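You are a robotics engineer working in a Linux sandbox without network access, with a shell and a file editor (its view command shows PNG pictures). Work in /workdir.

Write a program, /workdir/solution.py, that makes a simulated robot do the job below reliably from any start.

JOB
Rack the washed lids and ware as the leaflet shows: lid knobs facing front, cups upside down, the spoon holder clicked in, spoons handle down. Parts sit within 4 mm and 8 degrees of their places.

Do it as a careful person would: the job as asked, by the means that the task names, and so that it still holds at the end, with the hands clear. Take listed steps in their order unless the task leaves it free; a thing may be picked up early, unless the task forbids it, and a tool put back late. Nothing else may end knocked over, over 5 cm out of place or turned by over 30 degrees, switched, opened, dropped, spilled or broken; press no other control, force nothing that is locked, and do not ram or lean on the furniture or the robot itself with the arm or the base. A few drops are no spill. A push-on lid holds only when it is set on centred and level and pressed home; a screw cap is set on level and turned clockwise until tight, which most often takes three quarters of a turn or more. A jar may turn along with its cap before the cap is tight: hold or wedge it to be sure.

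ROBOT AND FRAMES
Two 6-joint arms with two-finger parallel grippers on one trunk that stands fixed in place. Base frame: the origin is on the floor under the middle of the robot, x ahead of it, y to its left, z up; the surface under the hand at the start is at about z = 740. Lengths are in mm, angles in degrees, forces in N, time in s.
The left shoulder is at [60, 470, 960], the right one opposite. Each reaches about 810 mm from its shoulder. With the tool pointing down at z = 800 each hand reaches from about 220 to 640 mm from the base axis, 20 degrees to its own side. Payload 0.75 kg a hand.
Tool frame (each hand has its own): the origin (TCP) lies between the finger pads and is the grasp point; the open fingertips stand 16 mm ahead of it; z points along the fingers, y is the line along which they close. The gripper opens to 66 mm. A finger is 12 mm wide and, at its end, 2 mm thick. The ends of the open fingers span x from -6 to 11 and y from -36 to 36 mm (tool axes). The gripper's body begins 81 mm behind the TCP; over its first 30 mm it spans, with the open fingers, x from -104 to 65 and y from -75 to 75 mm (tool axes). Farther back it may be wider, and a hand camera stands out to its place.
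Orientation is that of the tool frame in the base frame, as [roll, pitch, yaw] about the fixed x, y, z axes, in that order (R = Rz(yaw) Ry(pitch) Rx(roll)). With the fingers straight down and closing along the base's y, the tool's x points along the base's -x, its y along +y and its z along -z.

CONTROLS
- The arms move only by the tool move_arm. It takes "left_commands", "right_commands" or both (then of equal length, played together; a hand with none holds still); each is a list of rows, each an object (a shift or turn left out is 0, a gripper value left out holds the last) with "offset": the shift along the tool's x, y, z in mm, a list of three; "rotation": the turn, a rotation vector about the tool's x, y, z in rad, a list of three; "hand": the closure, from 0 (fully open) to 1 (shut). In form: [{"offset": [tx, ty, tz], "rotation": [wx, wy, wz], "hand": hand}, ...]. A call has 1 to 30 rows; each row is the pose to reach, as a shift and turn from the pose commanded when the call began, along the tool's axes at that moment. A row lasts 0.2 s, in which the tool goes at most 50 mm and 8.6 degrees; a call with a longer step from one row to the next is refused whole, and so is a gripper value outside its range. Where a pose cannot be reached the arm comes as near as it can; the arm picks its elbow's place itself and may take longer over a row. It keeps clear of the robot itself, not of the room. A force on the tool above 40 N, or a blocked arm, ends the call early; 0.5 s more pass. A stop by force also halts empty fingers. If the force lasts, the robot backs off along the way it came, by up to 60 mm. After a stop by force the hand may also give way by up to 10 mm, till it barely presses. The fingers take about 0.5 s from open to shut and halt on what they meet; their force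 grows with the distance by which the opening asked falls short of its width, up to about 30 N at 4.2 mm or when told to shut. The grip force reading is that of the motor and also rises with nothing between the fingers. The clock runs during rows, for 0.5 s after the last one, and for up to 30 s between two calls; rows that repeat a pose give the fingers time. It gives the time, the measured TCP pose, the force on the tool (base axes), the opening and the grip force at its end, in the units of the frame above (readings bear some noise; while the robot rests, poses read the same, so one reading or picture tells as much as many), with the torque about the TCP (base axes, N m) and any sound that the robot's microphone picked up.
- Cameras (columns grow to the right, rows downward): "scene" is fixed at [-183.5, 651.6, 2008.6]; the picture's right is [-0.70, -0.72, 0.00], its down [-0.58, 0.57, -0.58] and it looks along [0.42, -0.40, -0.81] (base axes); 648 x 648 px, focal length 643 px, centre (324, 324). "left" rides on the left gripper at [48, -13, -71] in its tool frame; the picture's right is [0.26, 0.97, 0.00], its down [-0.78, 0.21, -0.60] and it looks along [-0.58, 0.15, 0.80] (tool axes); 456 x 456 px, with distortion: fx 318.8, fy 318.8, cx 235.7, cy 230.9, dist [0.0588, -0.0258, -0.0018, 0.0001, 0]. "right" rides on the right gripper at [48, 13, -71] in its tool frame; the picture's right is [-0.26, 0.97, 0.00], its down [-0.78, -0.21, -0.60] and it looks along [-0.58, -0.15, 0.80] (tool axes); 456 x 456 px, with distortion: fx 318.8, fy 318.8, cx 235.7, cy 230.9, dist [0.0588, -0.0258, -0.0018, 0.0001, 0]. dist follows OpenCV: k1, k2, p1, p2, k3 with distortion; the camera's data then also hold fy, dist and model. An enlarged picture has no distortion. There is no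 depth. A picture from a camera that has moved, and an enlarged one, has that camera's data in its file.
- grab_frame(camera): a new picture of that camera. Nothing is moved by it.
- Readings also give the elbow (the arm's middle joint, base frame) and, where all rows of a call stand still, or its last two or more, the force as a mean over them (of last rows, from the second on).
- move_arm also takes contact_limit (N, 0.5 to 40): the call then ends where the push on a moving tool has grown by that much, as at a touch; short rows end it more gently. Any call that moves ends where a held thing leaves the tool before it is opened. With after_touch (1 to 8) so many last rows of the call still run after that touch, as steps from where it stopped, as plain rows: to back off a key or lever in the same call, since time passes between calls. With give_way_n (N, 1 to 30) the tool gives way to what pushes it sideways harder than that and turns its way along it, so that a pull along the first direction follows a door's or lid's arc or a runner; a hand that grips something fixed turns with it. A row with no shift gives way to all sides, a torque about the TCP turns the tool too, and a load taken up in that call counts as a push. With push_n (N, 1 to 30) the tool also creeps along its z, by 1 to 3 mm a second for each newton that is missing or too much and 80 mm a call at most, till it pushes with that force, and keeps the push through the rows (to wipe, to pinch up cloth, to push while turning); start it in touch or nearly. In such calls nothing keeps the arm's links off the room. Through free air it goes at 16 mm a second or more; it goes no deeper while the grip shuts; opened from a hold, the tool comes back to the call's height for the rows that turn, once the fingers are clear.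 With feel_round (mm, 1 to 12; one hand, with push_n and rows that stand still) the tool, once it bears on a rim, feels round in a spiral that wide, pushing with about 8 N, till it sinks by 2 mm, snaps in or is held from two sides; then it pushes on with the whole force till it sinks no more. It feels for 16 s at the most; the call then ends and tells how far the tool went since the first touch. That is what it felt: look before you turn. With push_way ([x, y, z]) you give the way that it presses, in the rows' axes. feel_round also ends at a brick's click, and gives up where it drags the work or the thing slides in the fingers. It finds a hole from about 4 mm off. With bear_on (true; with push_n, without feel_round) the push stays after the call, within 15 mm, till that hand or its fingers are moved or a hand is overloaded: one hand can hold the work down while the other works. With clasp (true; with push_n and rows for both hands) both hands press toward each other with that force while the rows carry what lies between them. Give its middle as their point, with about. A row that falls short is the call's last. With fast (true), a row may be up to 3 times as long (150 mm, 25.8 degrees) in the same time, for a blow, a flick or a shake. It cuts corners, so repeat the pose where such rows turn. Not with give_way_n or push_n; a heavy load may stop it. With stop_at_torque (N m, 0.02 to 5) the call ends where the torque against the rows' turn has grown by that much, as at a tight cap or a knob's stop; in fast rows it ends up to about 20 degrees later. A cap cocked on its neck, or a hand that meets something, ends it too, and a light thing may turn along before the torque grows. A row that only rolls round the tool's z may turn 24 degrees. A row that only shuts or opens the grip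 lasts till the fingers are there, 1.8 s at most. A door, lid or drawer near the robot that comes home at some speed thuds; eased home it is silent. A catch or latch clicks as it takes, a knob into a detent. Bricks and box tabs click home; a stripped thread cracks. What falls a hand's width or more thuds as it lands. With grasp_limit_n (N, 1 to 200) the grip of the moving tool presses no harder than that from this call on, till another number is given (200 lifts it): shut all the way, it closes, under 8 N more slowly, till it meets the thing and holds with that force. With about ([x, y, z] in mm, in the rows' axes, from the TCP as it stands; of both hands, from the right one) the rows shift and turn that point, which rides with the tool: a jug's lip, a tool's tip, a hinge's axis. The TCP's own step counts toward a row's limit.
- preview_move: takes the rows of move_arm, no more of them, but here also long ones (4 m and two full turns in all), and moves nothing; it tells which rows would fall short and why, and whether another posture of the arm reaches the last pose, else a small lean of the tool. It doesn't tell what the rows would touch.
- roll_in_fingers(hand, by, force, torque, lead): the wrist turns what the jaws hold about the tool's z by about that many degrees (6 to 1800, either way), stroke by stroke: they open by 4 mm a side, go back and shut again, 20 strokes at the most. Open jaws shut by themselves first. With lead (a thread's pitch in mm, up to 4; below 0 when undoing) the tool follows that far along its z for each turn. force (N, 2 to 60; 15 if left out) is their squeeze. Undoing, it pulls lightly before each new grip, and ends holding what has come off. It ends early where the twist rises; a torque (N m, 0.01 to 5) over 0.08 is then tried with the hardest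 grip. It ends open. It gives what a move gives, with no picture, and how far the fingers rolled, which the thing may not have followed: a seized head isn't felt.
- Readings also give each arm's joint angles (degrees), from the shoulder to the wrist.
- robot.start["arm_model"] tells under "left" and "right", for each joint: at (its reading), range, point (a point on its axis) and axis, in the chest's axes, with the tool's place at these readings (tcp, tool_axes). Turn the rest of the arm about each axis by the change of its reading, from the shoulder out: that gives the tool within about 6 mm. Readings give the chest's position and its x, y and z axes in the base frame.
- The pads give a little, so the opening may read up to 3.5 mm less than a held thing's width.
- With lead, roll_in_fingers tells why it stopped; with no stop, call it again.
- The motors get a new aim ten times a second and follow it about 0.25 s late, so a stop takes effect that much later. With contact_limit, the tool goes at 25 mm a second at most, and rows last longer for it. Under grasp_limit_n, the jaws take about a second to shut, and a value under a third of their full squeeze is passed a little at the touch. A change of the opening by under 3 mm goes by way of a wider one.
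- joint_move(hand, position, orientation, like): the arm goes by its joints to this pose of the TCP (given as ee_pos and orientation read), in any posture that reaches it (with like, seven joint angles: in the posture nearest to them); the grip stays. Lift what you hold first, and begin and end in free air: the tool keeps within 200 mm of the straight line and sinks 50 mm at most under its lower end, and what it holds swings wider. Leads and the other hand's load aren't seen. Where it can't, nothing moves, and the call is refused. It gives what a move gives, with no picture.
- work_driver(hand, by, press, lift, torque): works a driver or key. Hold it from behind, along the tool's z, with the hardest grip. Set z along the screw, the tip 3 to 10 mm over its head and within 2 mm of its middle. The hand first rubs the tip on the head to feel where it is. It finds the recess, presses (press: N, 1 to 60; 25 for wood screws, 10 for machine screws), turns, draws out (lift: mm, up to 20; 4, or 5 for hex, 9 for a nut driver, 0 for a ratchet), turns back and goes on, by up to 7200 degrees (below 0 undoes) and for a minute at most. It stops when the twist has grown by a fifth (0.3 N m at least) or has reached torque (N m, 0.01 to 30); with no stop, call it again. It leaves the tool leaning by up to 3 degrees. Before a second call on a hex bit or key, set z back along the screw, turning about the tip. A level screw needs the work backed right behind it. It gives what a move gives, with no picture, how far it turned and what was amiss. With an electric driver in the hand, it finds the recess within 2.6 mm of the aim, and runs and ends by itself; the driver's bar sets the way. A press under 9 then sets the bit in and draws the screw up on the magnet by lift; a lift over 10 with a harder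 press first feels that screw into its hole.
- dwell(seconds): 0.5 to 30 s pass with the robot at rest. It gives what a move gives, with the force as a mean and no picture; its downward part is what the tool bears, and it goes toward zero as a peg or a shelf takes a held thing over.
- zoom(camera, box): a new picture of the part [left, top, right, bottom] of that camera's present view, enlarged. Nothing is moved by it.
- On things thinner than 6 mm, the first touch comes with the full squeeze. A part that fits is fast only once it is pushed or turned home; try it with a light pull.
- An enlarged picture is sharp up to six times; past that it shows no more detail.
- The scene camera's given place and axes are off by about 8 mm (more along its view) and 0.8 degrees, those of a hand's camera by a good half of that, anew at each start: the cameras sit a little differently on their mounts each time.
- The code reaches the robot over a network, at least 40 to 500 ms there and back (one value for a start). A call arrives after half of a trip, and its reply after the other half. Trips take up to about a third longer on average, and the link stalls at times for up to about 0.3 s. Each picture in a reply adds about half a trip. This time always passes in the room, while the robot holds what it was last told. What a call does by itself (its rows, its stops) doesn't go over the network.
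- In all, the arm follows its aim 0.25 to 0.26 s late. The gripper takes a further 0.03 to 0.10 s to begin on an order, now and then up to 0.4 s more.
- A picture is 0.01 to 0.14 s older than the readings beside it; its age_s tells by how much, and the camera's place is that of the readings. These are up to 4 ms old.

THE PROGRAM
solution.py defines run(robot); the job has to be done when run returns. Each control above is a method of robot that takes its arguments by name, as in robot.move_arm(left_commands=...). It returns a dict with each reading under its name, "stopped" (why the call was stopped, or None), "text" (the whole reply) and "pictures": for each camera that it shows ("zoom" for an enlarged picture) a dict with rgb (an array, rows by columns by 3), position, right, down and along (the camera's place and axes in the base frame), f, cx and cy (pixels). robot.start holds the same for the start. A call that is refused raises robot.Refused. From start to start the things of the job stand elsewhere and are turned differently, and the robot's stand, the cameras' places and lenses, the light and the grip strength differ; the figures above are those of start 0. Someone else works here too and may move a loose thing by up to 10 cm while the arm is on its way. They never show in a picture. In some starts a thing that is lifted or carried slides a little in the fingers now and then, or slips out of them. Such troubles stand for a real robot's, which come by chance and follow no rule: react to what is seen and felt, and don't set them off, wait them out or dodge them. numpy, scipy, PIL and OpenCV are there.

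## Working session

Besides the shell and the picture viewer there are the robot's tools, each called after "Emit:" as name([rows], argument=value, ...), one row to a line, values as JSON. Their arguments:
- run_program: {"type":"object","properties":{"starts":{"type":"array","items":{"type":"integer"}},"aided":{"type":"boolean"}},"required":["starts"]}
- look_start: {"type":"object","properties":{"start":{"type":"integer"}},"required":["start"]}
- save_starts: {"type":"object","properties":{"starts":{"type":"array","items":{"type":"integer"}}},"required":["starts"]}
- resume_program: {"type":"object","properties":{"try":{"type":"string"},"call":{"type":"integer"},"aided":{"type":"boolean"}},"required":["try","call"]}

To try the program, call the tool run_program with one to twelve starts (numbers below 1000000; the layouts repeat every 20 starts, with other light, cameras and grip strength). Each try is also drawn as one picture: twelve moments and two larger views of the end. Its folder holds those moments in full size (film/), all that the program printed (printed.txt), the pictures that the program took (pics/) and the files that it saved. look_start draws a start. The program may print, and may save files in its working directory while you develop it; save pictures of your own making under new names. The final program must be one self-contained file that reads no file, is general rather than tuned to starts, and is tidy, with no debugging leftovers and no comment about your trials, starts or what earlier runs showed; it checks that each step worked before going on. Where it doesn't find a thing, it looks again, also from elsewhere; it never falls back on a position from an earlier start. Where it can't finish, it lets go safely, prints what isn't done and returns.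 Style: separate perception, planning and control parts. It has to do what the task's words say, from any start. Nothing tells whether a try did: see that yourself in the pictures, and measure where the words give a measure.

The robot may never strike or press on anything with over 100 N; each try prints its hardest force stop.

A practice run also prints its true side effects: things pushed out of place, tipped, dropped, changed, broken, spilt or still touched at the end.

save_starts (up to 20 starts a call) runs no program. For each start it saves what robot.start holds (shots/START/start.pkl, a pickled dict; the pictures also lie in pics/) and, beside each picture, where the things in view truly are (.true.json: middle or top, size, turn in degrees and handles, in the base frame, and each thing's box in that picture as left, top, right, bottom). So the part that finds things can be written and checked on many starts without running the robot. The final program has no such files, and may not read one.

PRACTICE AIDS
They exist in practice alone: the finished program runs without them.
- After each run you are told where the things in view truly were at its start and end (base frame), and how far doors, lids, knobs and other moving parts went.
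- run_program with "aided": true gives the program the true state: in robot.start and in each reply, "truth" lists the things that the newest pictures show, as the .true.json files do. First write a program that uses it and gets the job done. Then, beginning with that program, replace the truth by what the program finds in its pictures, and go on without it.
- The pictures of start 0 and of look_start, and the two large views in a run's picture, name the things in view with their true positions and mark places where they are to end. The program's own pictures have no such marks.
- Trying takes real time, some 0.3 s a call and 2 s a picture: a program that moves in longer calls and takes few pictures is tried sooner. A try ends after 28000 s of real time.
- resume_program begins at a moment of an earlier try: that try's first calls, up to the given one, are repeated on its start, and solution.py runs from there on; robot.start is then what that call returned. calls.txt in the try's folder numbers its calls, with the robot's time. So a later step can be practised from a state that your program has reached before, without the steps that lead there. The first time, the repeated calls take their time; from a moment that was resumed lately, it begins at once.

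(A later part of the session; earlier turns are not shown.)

```bash
cd /workdir/dev; cat src/40_perception.py src/45_finding.py
```

```text
# ======================================================================================================================
# Perception
# ======================================================================================================================

def camera_pose(picture):
    left, _, right = np.linalg.svd(np.c_[picture["right"], picture["down"], picture["along"]])
    pose = shift(*picture["position"])
    pose[:3, :3] = left @ right
    return pose


def sample(image, pixels):
    """The image's values at pixels of any array shape; zero outside it."""
    flat = np.reshape(pixels, (-1, 2)).astype(np.float32)
    padded = np.pad(flat, ((0, -len(flat) % 1024), (0, 0))).reshape(-1, 1024, 2)
    values = cv2.remap(image, padded, None, cv2.INTER_LINEAR)
    return values.reshape(-1, *image.shape[2:])[:len(flat)].reshape(pixels.shape[:-1] + image.shape[2:])


def gradients(image, smoothing):
    smooth = cv2.GaussianBlur(image, (0, 0), smoothing)
    return cv2.Sobel(smooth, cv2.CV_32F, 1, 0, scale=1 / 8), cv2.Sobel(smooth, cv2.CV_32F, 0, 1, scale=1 / 8)


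def edge_field(gx, gy, faint):
    """Each pixel's edge as a vector at twice its angle, whose length tends to 1 for edges stronger than faint."""
    field = np.dstack([(gx * gx - gy * gy).sum(2), 2 * (gx * gy).sum(2)])
    return field / ((gx * gx + gy * gy).sum(2, keepdims=True) + np.float32(faint ** 2))


def doubled(normals):
    return np.stack([normals[..., 0] ** 2 - normals[..., 1] ** 2, 2 * normals[..., 0] * normals[..., 1]], -1)


class Camera:
    """The lens that took a picture, a true pose for it, and the parts of the robot that stand in its way."""

    def __init__(self, picture, pose, blockers=Solids()):
        self.pose, self.eye, self.blockers = pose, pose[:3, 3], blockers
        self.focal, self.centre = picture["f"], np.array([picture["cx"], picture["cy"]]) - 0.5
        self.lens, self.size = picture.get("dist"), np.array(np.shape(picture["rgb"])[1::-1])

    def project(self, points):
        local = (points - self.eye) @ self.pose[:3, :3]
        flat = local[..., :2] / np.maximum(local[..., 2:], 1.0)
        if self.lens is not None:
            k1, k2, p1, p2, _ = self.lens
            x, y = flat[..., 0], flat[..., 1]
            square = np.minimum(x * x + y * y, 1.6)
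            gain = 1 + k1 * square + k2 * square ** 2
            flat = np.stack([x * gain + 2 * p1 * x * y + p2 * (square + 2 * x * x),
                             y * gain + 2 * p2 * x * y + p1 * (square + 2 * y * y)], -1)
        return flat * self.focal + self.centre

    def sees(self, points, others=Solids()):
        pixels = self.project(points)
        seen = ((pixels > 3) & (pixels < self.size - 4)).all(1)
        seen &= (points - self.eye) @ self.pose[:3, 2] > 20
        near = points[seen] + 1.5 * unit(self.eye - points[seen])
        seen[seen] = ~(self.blockers + others).hide(self.eye, near)
        return seen


class View(Camera):
    """A picture with its camera."""

    def __init__(self, picture, pose, blockers):
        super().__init__(picture, pose, blockers)
        self.rgb = np.asarray(picture["rgb"], np.float32)[..., :3]
        self.gx, self.gy = gradients(self.rgb, 0.8)
        self.faint = 1.0 + 2.5 * np.percentile(norm(np.dstack([self.gx, self.gy])[::3, ::3], axis=2), 30)
        self.fields = {}

    def field(self, blur):
        """The edge field, blurred by so many pixels but kept at its height."""
        blur = 2 ** (round(2 * math.log2(max(blur, 0.7))) / 2)
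        if blur not in self.fields:
            self.fields[blur] = cv2.GaussianBlur(edge_field(self.gx, self.gy, 1.5 * self.faint), (0, 0), blur) * math.hypot(1, blur / 1.5)
        return self.fields[blur]


class Outline:
    """The edges of a shape that one view should show when the shape is near a pose."""

    def __init__(self, shape, pose, view, others):
        self.view = view
        points, tangents, outward, shades = shape.edges(apply(inverse(pose), view.eye))
        seen = view.sees(apply(pose, points), others)
        self.share = seen.sum() / max(len(seen), 1)
        self.points, self.tangents = points[seen], tangents[seen]
        pixels, normals = self.trace(pose)
        self.shades = shades[seen] * np.sign(((view.project(apply(pose, self.points + 0.1 * outward[seen])) - pixels) * normals).sum(1))
        self.scale = view.focal / np.median(norm(apply(pose, self.points) - view.eye, axis=1)) if seen.any() else 1.0

    def __len__(self):
        return len(self.points)

    def trace(self, poses, every=1):
        points, tangents = self.points[::every], self.tangents[::every]
        pixels = self.view.project(apply(poses, points))
        along = self.view.project(apply(poses, points + 0.1 * tangents)) - pixels
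        return pixels, unit(along[..., ::-1] * [1, -1])

    def scores(self, poses, blur):
        """How well the picture's edges agree with the shape at each pose, with a leeway of blur millimetres."""
        pixels, normals = self.trace(poses, 1 + len(self) // 160)
        return (sample(self.view.field(blur * self.scale), pixels) * doubled(normals)).sum(2).mean(1)

    def match(self, pose, reach):
        """The picture's edge beside each point: where it is, its normal, how far off it is, and whether there is one."""
        pixels, normals = self.trace(pose)
        steps = np.arange(-reach - 0.5, reach + 0.6, 0.5)
        spots = pixels[:, None] + steps[:, None] * normals[:, None]
        gx, gy = sample(self.view.gx, spots), sample(self.view.gy, spots)
        nx, ny = normals[:, 0, None, None], normals[:, 1, None, None]
        across = gx * nx + gy * ny
        strength = norm(across, axis=2)
        middle = strength[:, 1:-1]
        peaks = (middle >= strength[:, :-2]) & (middle > strength[:, 2:]) & (middle > self.view.faint)
        peaks &= ((strength > 1.7 * norm(gx * ny - gy * nx, axis=2)) & (across.sum(2) * self.shades[:, None] <= 0))[:, 1:-1]
        merit = peaks * np.sqrt(middle) * np.exp(-(steps[1:-1] / reach) ** 2)
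        rows, best = np.arange(len(self)), merit.argmax(1) + 1
        before, at, after = (strength[rows, best + k] for k in (-1, 0, 1))
        offsets = steps[best] + 0.25 * (before - after) / np.minimum(before - 2 * at + after, -1e-6)
        found = merit.max(1) > 0
        offsets = np.where(found, offsets, 0)
        return pixels + offsets[:, None] * normals, normals, offsets, found


class Fit:
    """The pose near a guess at which a shape's edges lie best on those in some views.

    The guess may be off by spread (three shifts, three turns) in the frame pivot. support is the share of the edges in
    view that were found, seen how much of the shape was in view, summed over the views, and covariance is in the pivot's axes.
    """

    def __init__(self, shape, guess, spread, views, others=Solids(), pivot=None, search=True):
        self.shape, self.guess, self.views, self.others = shape, guess, views, others
        self.spread = np.maximum(np.array(spread, float), 1e-3)
        self.pivot = guess if pivot is None else pivot
        self.twist, self.covariance = np.zeros(6), np.diag(self.spread ** 2)
        self.support = self.seen = 0.0
        if search:
            self.search()
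        self.refine((2.5, 2.0, 1.2, 0.9) if search else (5.0, 4.0, 3.0, 2.0, 1.5, 1.0))
        self.pose = self.pose_at(self.twist)

    def pose_at(self, twists):
        return self.pivot @ from_twist(twists) @ inverse(self.pivot) @ self.guess

    def outlines(self):
        outlines = [Outline(self.shape, self.pose_at(self.twist), view, self.others) for view in self.views]
        return [outline for outline in outlines if len(outline) >= 12]

    def search(self):
        """Tries many poses, keeps the best and scatters new ones ever closer round them."""
        random = np.random.default_rng(0)
        twists = random.normal(size=(1500, 6)) * self.spread * random.choice([0.5, 1.0, 1.6], (1500, 1))
        for blur, scatter in ((2.4, 0.35), (1.4, 0.2), (0.8, 0.1), (0.5, 0.0)):
            poses, outlines = self.pose_at(twists), self.outlines()
            scores = -0.01 * np.log1p((twists / self.spread) ** 2).sum(1)
            for outline in outlines:
                scores += outline.scores(poses, blur) * outline.share / sum(o.share for o in outlines)
            best = twists[np.argsort(-scores)[:25]]
            self.twist = best[0]
            steps = random.normal(size=(750, 6)) * np.minimum(self.spread, 8) * scatter * random.choice([0.4, 1.0], (750, 1))
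            twists = np.vstack([best, np.repeat(best, 30, 0) + steps])

    def refine(self, reaches):
        for reach in reaches:
            outlines = self.outlines()
            reach_of = [reach * max(1.5, 0.8 * o.scale) for o in outlines]
            matches = [o.match(self.pose_at(self.twist), pixels) for o, pixels in zip(outlines, reach_of)]
            for _ in range(2):
                poses = self.pose_at(self.twist + np.vstack([np.zeros(6), 0.01 * np.eye(6)]))
                information, pull = np.diag(self.spread ** -2), self.twist / self.spread ** 2
                for outline, leeway, (targets, normals, _, found) in zip(outlines, reach_of, matches):
                    errors = ((outline.view.project(apply(poses, outline.points)) - targets) * normals).sum(2)[:, found]
                    slopes = (errors[1:] - errors[0]) / 0.01
                    weights = 1 / (1 + (errors[0] / (0.35 * leeway)) ** 2) / max(1.2, 0.8 * outline.scale) ** 2
                    information, pull = information + (slopes * weights) @ slopes.T, pull + (slopes * weights) @ errors[0]
                self.covariance = np.linalg.inv(information)
                self.twist = self.twist - self.covariance @ pull
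        self.seen = sum(outline.share for outline in outlines)
        self.supports = [found.mean() for _, _, _, found in matches]
        self.support = sum(o.share * s for o, s in zip(outlines, self.supports)) / max(self.seen, 1e-6)


def align_rack(guess, view, window, rolls, depths=(0,)):
    """Swings a guess about the camera, by up to window degrees, till the rack's white wires lie on those in the picture."""
    outline = Outline(RACK, guess, view, Solids())
    margin, size = int(view.focal * math.tan(window * DEG)), view.rgb.shape[:2]
    best = (0.0, guess)
    if len(outline) < 100:
        return best
    light = np.log(view.rgb.mean(2) + 20)
    slopes = [np.pad(g, margin) for g in gradients(light, max(1.0, 1.2 * outline.scale))]
    for roll, depth in itertools.product(rolls, depths):
        moved = shift(z=depth) @ rot_z(roll)
        pixels, normals = outline.trace(view.pose @ moved @ inverse(view.pose) @ guess)
        columns, rows = np.clip(np.round(pixels).astype(int), 0, np.array(size[::-1]) - 1).T
        scores = 0
        for k in (0, 1):
            template = np.zeros(size, np.float32)
            np.add.at(template, (rows, columns), -normals[:, k] * outline.shades)
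            scores = scores + cv2.matchTemplate(slopes[k], template, cv2.TM_CCORR)
        row, column = np.unravel_index(scores.argmax(), scores.shape)
        if scores[row, column] > best[0]:
            middle = np.r_[(pixels.mean(0) - view.centre) / view.focal, 1]
            swing = np.cross(unit(middle), unit(middle + np.array([column - margin, row - margin, 0]) / view.focal))
            best = (scores[row, column], view.pose @ from_twist(np.r_[0, 0, 0, swing / DEG]) @ moved @ inverse(view.pose) @ guess)
    return best


def sight_rack(guess, view, window, others=Solids()):
    """The rack's pose as one view shows it, from a guess that may be off by window degrees as seen from the camera."""
    if window > 0.4:
        rolls = np.arange(-int(0.4 * window), int(0.4 * window) + 1) * 2.0
        guess = align_rack(guess, view, window, rolls, (-14, 0, 14) if window > 5 else (0,))[1]
    return Fit(RACK, guess, [15, 15, 15, 3, 3, 3], [view], others, pivot=view.pose, search=False)


class Calibration:
    """Where the arms, their cameras and the rack truly are, worked out from how the hand cameras see the rack.

    The world frame is the base frame, set level and with z = 0 on the counter. The unknowns are the rack's place, the
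    trunk's height and lean, and for each arm the seat of its shoulder, the offsets of its joints and the seat of its camera.
    """

    ARM_SPREADS = [1.2, 1.2, 1.2, 0.12, 0.12, 0.01] + [1.5, 1.5, 2.0, 3.5, 3.5, 3.5] + [4.0, 4.0, 4.0, 0.5, 0.5, 0.5]
    SPREADS = np.array([25.0, 25.0, 4.0] + [3.0, 0.3, 0.3] + 2 * ARM_SPREADS)

    def __init__(self):
        self.values, self.covariance = np.zeros(len(self.SPREADS)), np.diag(self.SPREADS ** 2)
        self.first_rack, self.sightings = np.eye(4), []

    def _arm(self, side, values):
        values = self.values if values is None else values
        return values[..., 6 + 18 * SIDES.index(side):][..., :18], values

    def trunk(self, values=None):
        values = self.values if values is None else values
        return shift(z=960 - COUNTER) @ from_twist(values[..., [3, 3, 3, 4, 5, 5]] * [0, 0, 1, 1, 1, 0]) @ shift(z=-960)

    def rack(self, values=None):
        values = self.values if values is None else values
        return self.first_rack @ from_twist(values[..., [0, 1, 1, 2, 2, 2]] * [1, 1, 0, 0, 0, 1])

    def shoulder(self, side, values=None):
        arm, values = self._arm(side, values)
        return self.trunk(values) @ shoulder_pose(side) @ from_twist(arm[..., :6])

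    def offsets(self, side, values=None):
        return self._arm(side, values)[0][..., 6:12]

    def mount(self, side, values=None):
        return from_twist(self._arm(side, values)[0][..., 12:]) @ camera_mount(side)

    def camera(self, side, readings, values=None):
        return self.shoulder(side, values) @ tool_pose(readings + self.offsets(side, values)) @ self.mount(side, values)

    def _varied(self):
        return self.values + np.vstack([np.zeros(len(self.values)), np.diag(self.SPREADS) * 1e-3])

    def slopes(self, side, readings):
        """How the camera's pose against the rack changes with each unknown, in the camera's axes."""
        values = self._varied()
        poses = inverse(self.rack(values)) @ self.camera(side, readings, values)
        return to_twist(inverse(poses[0]) @ poses[1:]).T / (self.SPREADS * 1e-3)

    def doubt(self, side, readings):
        """By how many degrees the rack may lie off its expected place in the picture."""
        slopes = self.slopes(side, readings)
        spreads = np.sqrt(np.diag(slopes @ self.covariance @ slopes.T))
        return norm(spreads[:2]) / 330 / DEG + spreads[3:].max()

    def add(self, side, readings, camera_in_rack, covariance):
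        self.sightings.append((side, readings, camera_in_rack, covariance + np.diag([0.3] * 3 + [0.05] * 3) ** 2))
        for step in range(5):
            information, pull = np.diag(self.SPREADS ** -2), self.values / self.SPREADS ** 2
            self.misfits = []
            for side, readings, seen, noise in self.sightings:
                error = to_twist(inverse(seen) @ inverse(self.rack()) @ self.camera(side, readings))
                weight = np.linalg.inv(noise)
                self.misfits.append(math.sqrt(error @ weight @ error))
                weight = weight / (1 + (self.misfits[-1] / 5) ** 2 if step > 1 else 1)
                slopes = self.slopes(side, readings)
                information, pull = information + slopes.T @ weight @ slopes, pull + slopes.T @ weight @ error
            self.covariance = np.linalg.inv(information)
            self.values = self.values - self.covariance @ pull


class Chart:
    """The edges that some views show on level planes over an area, given by its corner's pose and its size."""

    PITCH = 1.25

    def __init__(self, views, corner, size):
        self.views, self.corner = views, corner
        self.spots = np.stack(np.meshgrid(*(np.arange(0, length, self.PITCH) for length in size)), -1)

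    def layer(self, height):
        """The mean edge field on one plane. Edges at that height fall on each other; the rest are smeared."""
        points = apply(self.corner, np.dstack([self.spots, np.full(self.spots.shape[:2], height)]))
        coarse, total, count = points[::5, ::5], 0.0, 0.6
        for view in self.views:
            seen = view.sees(coarse.reshape(-1, 3)).reshape(coarse.shape[:2]).astype(np.float32)
            seen = cv2.erode(cv2.resize(seen, points.shape[1::-1]), np.ones((5, 5)))[..., None]
            scale = self.PITCH * view.focal / norm(points.mean((0, 1)) - view.eye)
            total = total + seen * edge_field(*gradients(sample(view.rgb, view.project(points)), 0.8), view.faint * scale)
            count = count + seen
        return cv2.GaussianBlur(np.float32(total / count), (0, 0), 1.0)

    def candidates(self, kind):
        """Poses at which a thing of this kind may stand, the likeliest first."""
        foot = REST_HEIGHTS.get(kind, TRAY)
        points, tangents, _, _ = SHAPES[kind].edges(1e4 * EZ + 1)
        layers = [(self.layer(foot + level), abs(points[:, 2] - level) < 4) for level in MARK_LEVELS[kind]]
        half = int(norm(points[:, :2], axis=1).max() / self.PITCH) + 2
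        best, headings = np.zeros((2,) + self.spots.shape[:2], np.float32)
        for angle in HEADINGS.get(kind, [0]):
            scores = 0
            for field, chosen in layers:
                columns, rows = np.round(apply(rot_z(angle), points[chosen])[:, :2] / self.PITCH).astype(int).T + half
                kernel = np.zeros((2 * half + 1, 2 * half + 1, 2), np.float32)
                np.add.at(kernel, (rows, columns), -doubled(apply(rot_z(angle), tangents[chosen])) / chosen.sum())
                scores += sum(cv2.filter2D(field[..., k], -1, kernel[..., k], borderType=cv2.BORDER_CONSTANT) for k in (0, 1))
            headings[scores > best] = angle
            best = np.maximum(best, scores)
        peaks = np.argwhere((best == ndimage.maximum_filter(best, 17)) & (best > 0))
        return [self.corner @ shift(*self.spots[row, column], foot) @ rot_z(headings[row, column])
                for row, column in peaks[np.argsort(-best[tuple(peaks.T)])]]


def fit_resting(kind, guess, views, others, search=True):
    """The pose of a thing that stands level near a guess."""
    return Fit(SHAPES[kind], guess, [3, 3, 2, 0.3, 0.3, 2.5 if kind in HEADINGS else 0], views, others, search=search)


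def convincing(kind, fit):
    return fit.seen > 0.45 and fit.support > LEAST_SUPPORT.get(kind, 0.72)


def find_things(kind, count, chart, others):
    """Up to so many poses at which things of a kind are seen to stand, clear of other things and of each other."""
    def clear(pose):
        return others.gap(move_balls(pose, SHAPES[kind].balls)) > -3

    guesses = itertools.islice(filter(clear, chart.candidates(kind)), 5 * count + 3)
    fits = [fit_resting(kind, guess, chart.views, others, search=False) for guess in guesses]
    poses = []
    for fit in sorted(fits, key=lambda f: -f.support * min(f.seen, 1.5) ** 0.3):
        if len(poses) < count and fit.support > 0.5 and clear(fit.pose):
            fit = fit_resting(kind, fit.pose, chart.views, others)
            if convincing(kind, fit):
                poses.append(fit.pose)
                others = others + SHAPES[kind].solids.moved(fit.pose)
    return poses
```

```bash
cd /workdir/dev; cat src/50_planning.py src/55_grips.py
```

```text
# ======================================================================================================================
# Planning
# ======================================================================================================================

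ROBOT_TABLE = Solids.box([-260, -620, 50], [178, 620, 96])
TRAY_RIMS = Solids.box([-500, -1500, -100], [1500, 1500, 15])
UNSEEN_THINGS = Solids.box([-500, -1500, -100], [1500, 1500, 110])
BEHIND_RACK = Solids.box([0, -225, 0], [20, 225, 310]).moved(shift(168) @ rot_y(23)) + Solids.box([345, -1500, 0], [500, 1500, 900]) \
    + Solids.box([-500, -1200, 0], [500, -980, 900])
CLOTHS = Solids.box([-180, 600, 0], [300, 900, 60])
JOINT_LEVERS = np.array([10.0, 10.0, 7.0, 3.5, 4.0, 2.5])  # about how far a degree moves the hand
PLAN_LOW, PLAN_HIGH = np.array([-120.0, -70, 22, -160, 11, -165]), np.array([120.0, 68, 150, 160, 114, 165])
PLAN_SLACK = np.array([8.0, 1.5, 5, 8, 5, 4])  # how far a correction may go beyond these


class Thing:
    """A piece of ware: where it was last seen, which arm holds it, and the place in the rack that it has been put in."""

    def __init__(self, kind, pose):
        self.kind, self.shape, self.pose = kind, SHAPES[kind], pose
        self.held = False
        self.place = None

    def points(self):
        """A few dozen points spread over it."""
        return apply(self.pose, self.shape.balls[::1 + len(self.shape.balls) // 40, :3])


class Room:
    """What is known to stand round the robot."""

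    def __init__(self):
        self.rack, self.things, self.surveyed = None, [], False
        self.level_patches = []  # middle and radius of each patch that a wide thing has lain on

    def ware(self, without=()):
        return Solids.join(t.shape.solids.moved(t.pose) for t in self.things if not t.held and t not in without)

    def fixtures(self):
        if self.rack is None:
            return ROBOT_TABLE + BEHIND_RACK.moved(shift(440)).only([True, True, False])
        return ROBOT_TABLE + (RACK.solids + BEHIND_RACK).moved(self.rack)

    def near_work(self, without=()):
        """What a hand must miss when it reaches down to a thing."""
        return self.fixtures() + self.ware(without)

    def on_the_way(self, without=()):
        """What a hand must miss on its way from one place to the next."""
        if not self.surveyed:
            return self.fixtures() + UNSEEN_THINGS
        return self.fixtures() + self.ware(without) + TRAY_RIMS + CLOTHS.moved(self.rack)

    def free_spots(self, thing):
        """Poses at which a thing can be stood for a while: on the rack's bare floor, or where a wide thing has lain."""
        radius = (norm(thing.shape.balls[:, :2], axis=1) + thing.shape.balls[:, 3]).max()
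        spots = list(apply(self.rack, [(x, y, RACK_FLOOR) for x, y in [(-28, -30), (-28, -53)] + SHORT_PEGS]))
        spots += [middle + way * (size - radius) for middle, size in self.level_patches if size > radius for way in circle(8)]
        obstacles = self.ware([thing])
        poses = [shift(*spot) @ rot_z(heading(thing.pose)) for spot in spots]
        return [pose for pose in poses if obstacles.gap(move_balls(pose, thing.shape.balls)) > 10]


class Body:
    """An arm's bulk in the world, with its fingers at one opening and perhaps a load: a shape and its pose in the tool frame."""

    def __init__(self, side, shoulder, opening, load=None):
        self.side, self.shoulder, self.opening, self.load = side, shoulder, opening, load
        loads = [move_balls(load[1], load[0].balls)] if load else []
        self.front = np.vstack([finger_balls(opening)] + loads)
        self.hand = hand_balls(side) + [0, 0, 0, 3]

    def holding(self, opening, load=None):
        return Body(self.side, self.shoulder, opening, load)

    def tool(self, joints):
        return self.shoulder @ tool_pose(joints)

    def solve(self, tools, loosely=False):
        """The joints for tool poses; NaN where they are out of range."""
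        joints, slack = solve_joints(inverse(self.shoulder) @ tools)[..., 0, :], PLAN_SLACK * loosely
        return np.where(((joints > PLAN_LOW - slack) & (joints < PLAN_HIGH + slack)).all(-1, keepdims=True), joints, np.nan)

    def line(self, start, end, step=8.0):
        """The joints along the straight way between two tool poses."""
        twist = to_twist(inverse(start) @ end)
        count = math.ceil(max(norm(twist[:3]), 3 * norm(twist[3:]), 1e-3) / step)
        return self.solve(between(start, end, np.linspace(0, 1, count + 1)), loosely=True)

    def limbs(self, links):
        base = self.shoulder[:3, 3]
        return [(base - 130 * EZ, base + 30 * EZ, 70)] + limb_ends(links)

    def solids(self, joints, with_load=True):
        links = self.shoulder @ link_poses(joints)
        parts = [Solids.rod(*limb) for limb in self.limbs(links)] + [hand_solids(self.opening).moved(links[6])]
        return Solids.join(parts + ([self.load[0].solids.moved(links[6] @ self.load[1])] if self.load and with_load else []))

    def gap(self, joints, obstacles):
        """The least distance from the obstacles and from the arm itself."""
        links = self.shoulder @ link_poses(joints)
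        limbs = self.limbs(links)
        front, hand = move_balls(links[6], self.front), move_balls(links[6], self.hand)
        arm = np.vstack([ball_chain(a, b, r + 4, r + 4, 2 + int(norm(b - a) / 45)) for a, b, r in limbs[2:]])
        own = Solids.join(Solids.rod(*limb) for limb in limbs[:4])
        return min(obstacles.gap(front, 40), obstacles.gap(hand, 40), obstacles.gap(arm, 40), TRAY_RIMS.gap(hand, 40),
                   own.gap(np.vstack([front, hand[self.hand[:, 2] > -140]]), 40) + 6)

    def least_gap(self, path, obstacles, enough=-np.inf):
        """The least gap along a path; the search ends at once when it falls to enough."""
        least = -np.inf if np.isnan(path).any() else np.inf
        for joints in path:
            if least <= enough:
                break
            least = min(least, self.gap(joints, obstacles))
        return least

    def free(self, start, end, obstacles, margin):
        length, done = travel_length(start, end), 0.0
        while done < length:
            gap = self.gap(start + (end - start) * done / length, obstacles)
            if gap < margin:
                return False
            done += max(gap - margin / 2, 5.0)
        return True


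def travel_length(start, end):
    return norm((end - start) * JOINT_LEVERS, axis=-1)


def strain(joints):
    """How near a posture comes to the ends of the joints' ranges: 0 when well inside, NaN when outside."""
    room = np.minimum(joints - PLAN_LOW, PLAN_HIGH - joints)
    return (np.maximum(1 - room / [18, 8, 18, 18, 14, 18], 0) ** 2).sum(-1)


def plan_path(body, start, goal, obstacles, margin=16.0):
    """Postures from start to goal whose straight joins keep clear of the obstacles, or None."""
    ends = [min(margin, body.gap(joints, obstacles) - 1.5) for joints in (start, goal)]
    if min(ends) >= margin and body.free(start, goal, obstacles, margin):
        return [start, goal]
    random = np.random.default_rng(0)
    nodes = [start, goal]
    for joints, height, back in itertools.product((start, goal, (start + goal) / 2), (25, 70, 140), (0, 60)):
        nodes.append(body.solve(shift(z=height) @ body.tool(joints) @ shift(z=-back)))
    for spread in (0, 12, 25, 40):
        around = between_joints(start, goal, random.uniform(size=30 if spread else 0)) + [0, -spread / 2, 0, 0, 0, 0]
        nodes += list(np.clip(around + random.normal(size=around.shape) * spread, PLAN_LOW, PLAN_HIGH))
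        nodes = nodes[:2] + [n for n in nodes[2:] if not np.isnan(n).any() and body.gap(n, obstacles) > margin]
        lengths = travel_length(np.array(nodes)[:, None], np.array(nodes)) + 60
        lengths[0, 1] *= 1 if min(ends) >= margin else 4
        checked = set()
        for _ in range(150):
            before = csgraph.dijkstra(lengths, indices=1, return_predecessors=True)[1]
            if before[0] < 0:
                break
            route = [0]
            while route[-1] != 1:
                route.append(before[route[-1]])
            for i, j in set(zip(route, route[1:])) - checked:
                if not body.free(nodes[i], nodes[j], obstacles, min([margin] + [ends[k] for k in (i, j) if k < 2])):
                    lengths[i, j] = lengths[j, i] = np.inf
                    break
                checked.add((i, j))
            else:
                return [nodes[i] for i in route]
    return None


def between_joints(start, end, shares):
    return start + np.multiply.outer(shares, end - start)


def viewpoints(body, target, distances, elevations, rolls=(0,)):
    """Postures in which the hand's camera sees a point between the open fingers, and where the camera then is."""
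    mount = camera_mount(body.side)
    sight = frame(mount[:3, 3], [-0.48, -0.13 * MIRROR[body.side], 0.87], EX)
    azimuth, elevation, roll, distance = grid(range(-180, 180, 15), elevations, rolls, distances).T
    eyes = shift(*target) @ rot_z(azimuth) @ rot_y(90 + elevation) @ rot_z(roll)
    eyes[:, :3, 3] -= distance[:, None] * eyes[:, :3, 2]
    joints = body.solve(eyes @ inverse(sight))
    reached = ~np.isnan(joints[:, 0])
    return joints[reached], eyes[reached, :3, 3]


def clearest_view(body, lens, postures, costs, points, screens, obstacles, margin):
    """The index of the free posture for which its cost and the share of the points that it does not see are least."""
    least, best = np.inf, None
    for index in np.argsort(costs)[:250]:
        if costs[index] >= least:
            break
        tool = body.tool(postures[index])
        camera = Camera(lens, tool @ camera_mount(body.side), hand_solids(body.opening).moved(tool))
        cost = costs[index] + 3 * (1 - camera.sees(points, screens).mean())
        if cost < least and body.gap(postures[index], obstacles) >= margin:
            least, best = cost, index
    return best


def lowest_points(points):
    """Of the points of a thing that is let down, those that go in first."""
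    return points[points[:, 2] < points[:, 2].min() + 12]


def rest_postures(side):
    """Postures with the hand drawn in and high up."""
    return np.array([[waist * MIRROR[side], lean, 112, 0, 92, 0] for waist in (0, -25, 25, -50, -75) for lean in (-38, -52)], float)


def telling_postures(calibration, side, postures, now):
    """The postures in the order of how much a sight of the rack from them would tell, less a little for the way there."""
    noise = np.array([0.6] * 3 + [0.1] * 3)
    slopes = np.array([calibration.slopes(side, joints - calibration.offsets(side)) for joints in postures]) / noise[:, None]
    gains = np.linalg.slogdet(np.eye(6) + slopes @ calibration.covariance @ np.swapaxes(slopes, 1, 2))[1]
    return np.argsort(travel_length(now, postures) / 2500 - gains / gains.max() * 2)


class Grips:
    """The ways to hold one kind of thing: tool poses in its frame with their costs, and the turns that leave it looking the same."""

    def __init__(self, choices, spins, width, opening):
        self.tools, self.costs = (np.array(column) for column in zip(*choices))
        self.spins, self.width, self.opening = np.array(spins), width, opening

    def only(self, grip):
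        """The one way in which a thing is held now, given as its pose in the tool frame."""
        return Grips([(inverse(grip), 0.0)], self.spins, self.width, self.opening)


def pinches(point, depth, tilts, cost=0.0, stance=np.eye(4)):
    """Tool poses from above that close along y on a point, depth behind the fingertips, tilted about y."""
    return [(shift(*point) @ stance @ rot_y(tilt) @ DOWN @ rot_z(flip) @ shift(-PAD_MIDDLE, 0, depth - FINGERTIP), cost + (tilt / 55) ** 2)
            for tilt in tilts for flip in (0, 180)]


def make_grips():
    round_spins = rot_z(np.arange(0, 360, 8))
    grips = {kind: Grips(pinches([0, 0, height - 6], 9, (0, 12, 24, 36, 48)), round_spins, 41.0, 62.0)
             for kind, (_, height) in LID_SIZES.items()}
    grips["tumbler"] = Grips(pinches([0, 0, 72], 8, (0, 15, 30, 40, 48, 56, 64, 72)), round_spins, 50.0, 66.0)
    grips["bowl"] = Grips(pinches([0, 0, 23], 9, (0, 15, 30, 42)), round_spins, 54.0, 66.0)
    wall = [pinch for tilt in range(-40, 41, 10) for pinch in pinches([0, 82.3, 5 + 5 * abs(math.sin(tilt * DEG))], 0, [tilt], 0, rot_x(-20.5))]
    grips["plate"] = Grips(wall, round_spins, 3.0, 16.0)
    tubes = pinches([18, 0, 52], 9, range(-30, 46, 15))
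    for azimuth in (-25, 0, 25):
        tubes += pinches([54, 0, 52], 9, (0, 15, 30, 42, 54), 0.6 + abs(azimuth) / 40, rot_z(azimuth))
    grips["holder"] = Grips(tubes, rot_z([0, 180]), 25.0, 44.0)
    handle = [pinch for x in (4, 10, 16) for pinch in pinches([x, 0, 0], 6, range(0, 61, 10))]
    grips["spoon"] = Grips(handle, rot_x([0, 180]), 8.0, 24.0)
    return grips


GRIPS = make_grips()
BACK_OFF, LIFT, CHANGEOVER_COST = 50.0, 40.0, 1.5


class Station:
    """A pose at which a thing is taken or let go. The open hand comes and goes along its fingers, the load straight up and down."""

    def __init__(self, pose, rise, obstacles, in_air=False):
        self.pose, self.rise, self.obstacles, self.in_air = pose, rise, obstacles, in_air

    def strains(self, body, tools):
        ends = (tools, tools @ shift(z=-BACK_OFF), shift(z=self.rise) @ tools)
        return np.nan_to_num(np.max([strain(body.solve(end)) for end in ends], 0), nan=np.inf)

    def crowding(self, body, grips, tool):
        """A cost for how near the arm comes to other things; infinite if it would touch one."""
        gap = body.holding(grips.opening).least_gap(body.line(tool, tool @ shift(z=-BACK_OFF), 25), self.obstacles, 0.5)
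        if gap > 0.5:
            gap = min(gap, body.holding(grips.width).least_gap(body.line(tool, shift(z=self.rise) @ tool, 25)[1:], self.obstacles, 0.5))
        return (max(10 - gap, 0) / 6) ** 2 if gap > 0.5 else np.inf


def plan_transfer(body, grips, stations, worst=np.inf):
    """The cost of the best grip that serves all stations, and its tool pose at each; (inf, None) if none costs less than worst."""
    tools = np.array([station.pose @ grips.spins @ grips.tools[:, None] for station in stations])
    costs = np.array([station.strains(body, poses) for station, poses in zip(stations, tools)])
    checked = np.zeros(costs.shape, bool)
    while True:
        totals = grips.costs + costs.min(2).sum(0)
        grip = totals.argmin()
        if totals[grip] >= worst:
            return np.inf, None
        picks = [(k, grip, costs[k, grip].argmin()) for k in range(len(stations))]
        pending = [pick for pick in picks if not checked[pick]]
        if not pending:
            return totals[grip], [tools[pick] for pick in picks]
        pick = pending[-1]
        costs[pick] += stations[pick[0]].crowding(body, grips, tools[pick])
        checked[pick] = True


class Leg:
    """One arm's share of a thing's way: the stations at which it takes the thing and lets it go."""

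    def __init__(self, side, start, end):
        self.side, self.start, self.end = side, start, end


def changeovers(room, thing, giver):
    """Pairs of stations at which one arm can leave a thing and the other take it: the plate in the air, the rest on a free spot."""
    obstacles = room.near_work([thing])
    if thing.kind == "plate":
        for x, y in grid([330, 400], [-80, 0, 80]):
            halves = {side: Solids.box([-500, y, 200], [900, y + 900 * MIRROR[side], 900]) for side in SIDES}
            pair = [Station(shift(x, y, 250), 0.0, obstacles + halves[side], in_air=True) for side in (giver, other(giver))]
            pair[0].twin = pair[1]
            yield pair
    else:
        for spot in room.free_spots(thing):
            yield [Station(spot, LIFT, obstacles)] * 2


def plan_leg(bodies, room, thing, target, holder=None, grip=None):
    """The next leg of a thing's way to a station: the whole way if one arm does it with ease, else as far as a changeover."""
    grips = GRIPS[thing.kind]
    start = Station(thing.pose, LIFT, room.near_work([thing]))

    def first_cost(side, end, worst):
        if holder:
            return plan_transfer(bodies[side], grips.only(grip), [end], worst)[0]
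        return plan_transfer(bodies[side], grips, [start, end], worst)[0]

    least, leg = np.inf, None
    sides = [holder] if holder else SIDES
    for side in sides:
        cost = first_cost(side, target, least)
        if cost < least:
            least, leg = cost, Leg(side, start, target)
    for side in sides if least > CHANGEOVER_COST else ():
        for end, restart in changeovers(room, thing, side):
            cost = CHANGEOVER_COST + first_cost(side, end, least - CHANGEOVER_COST)
            if cost < least:
                cost += plan_transfer(bodies[other(side)], grips, [restart, target], least - cost)[0]
            if cost < least:
                least, leg = cost, Leg(side, start, end)
    return leg
```

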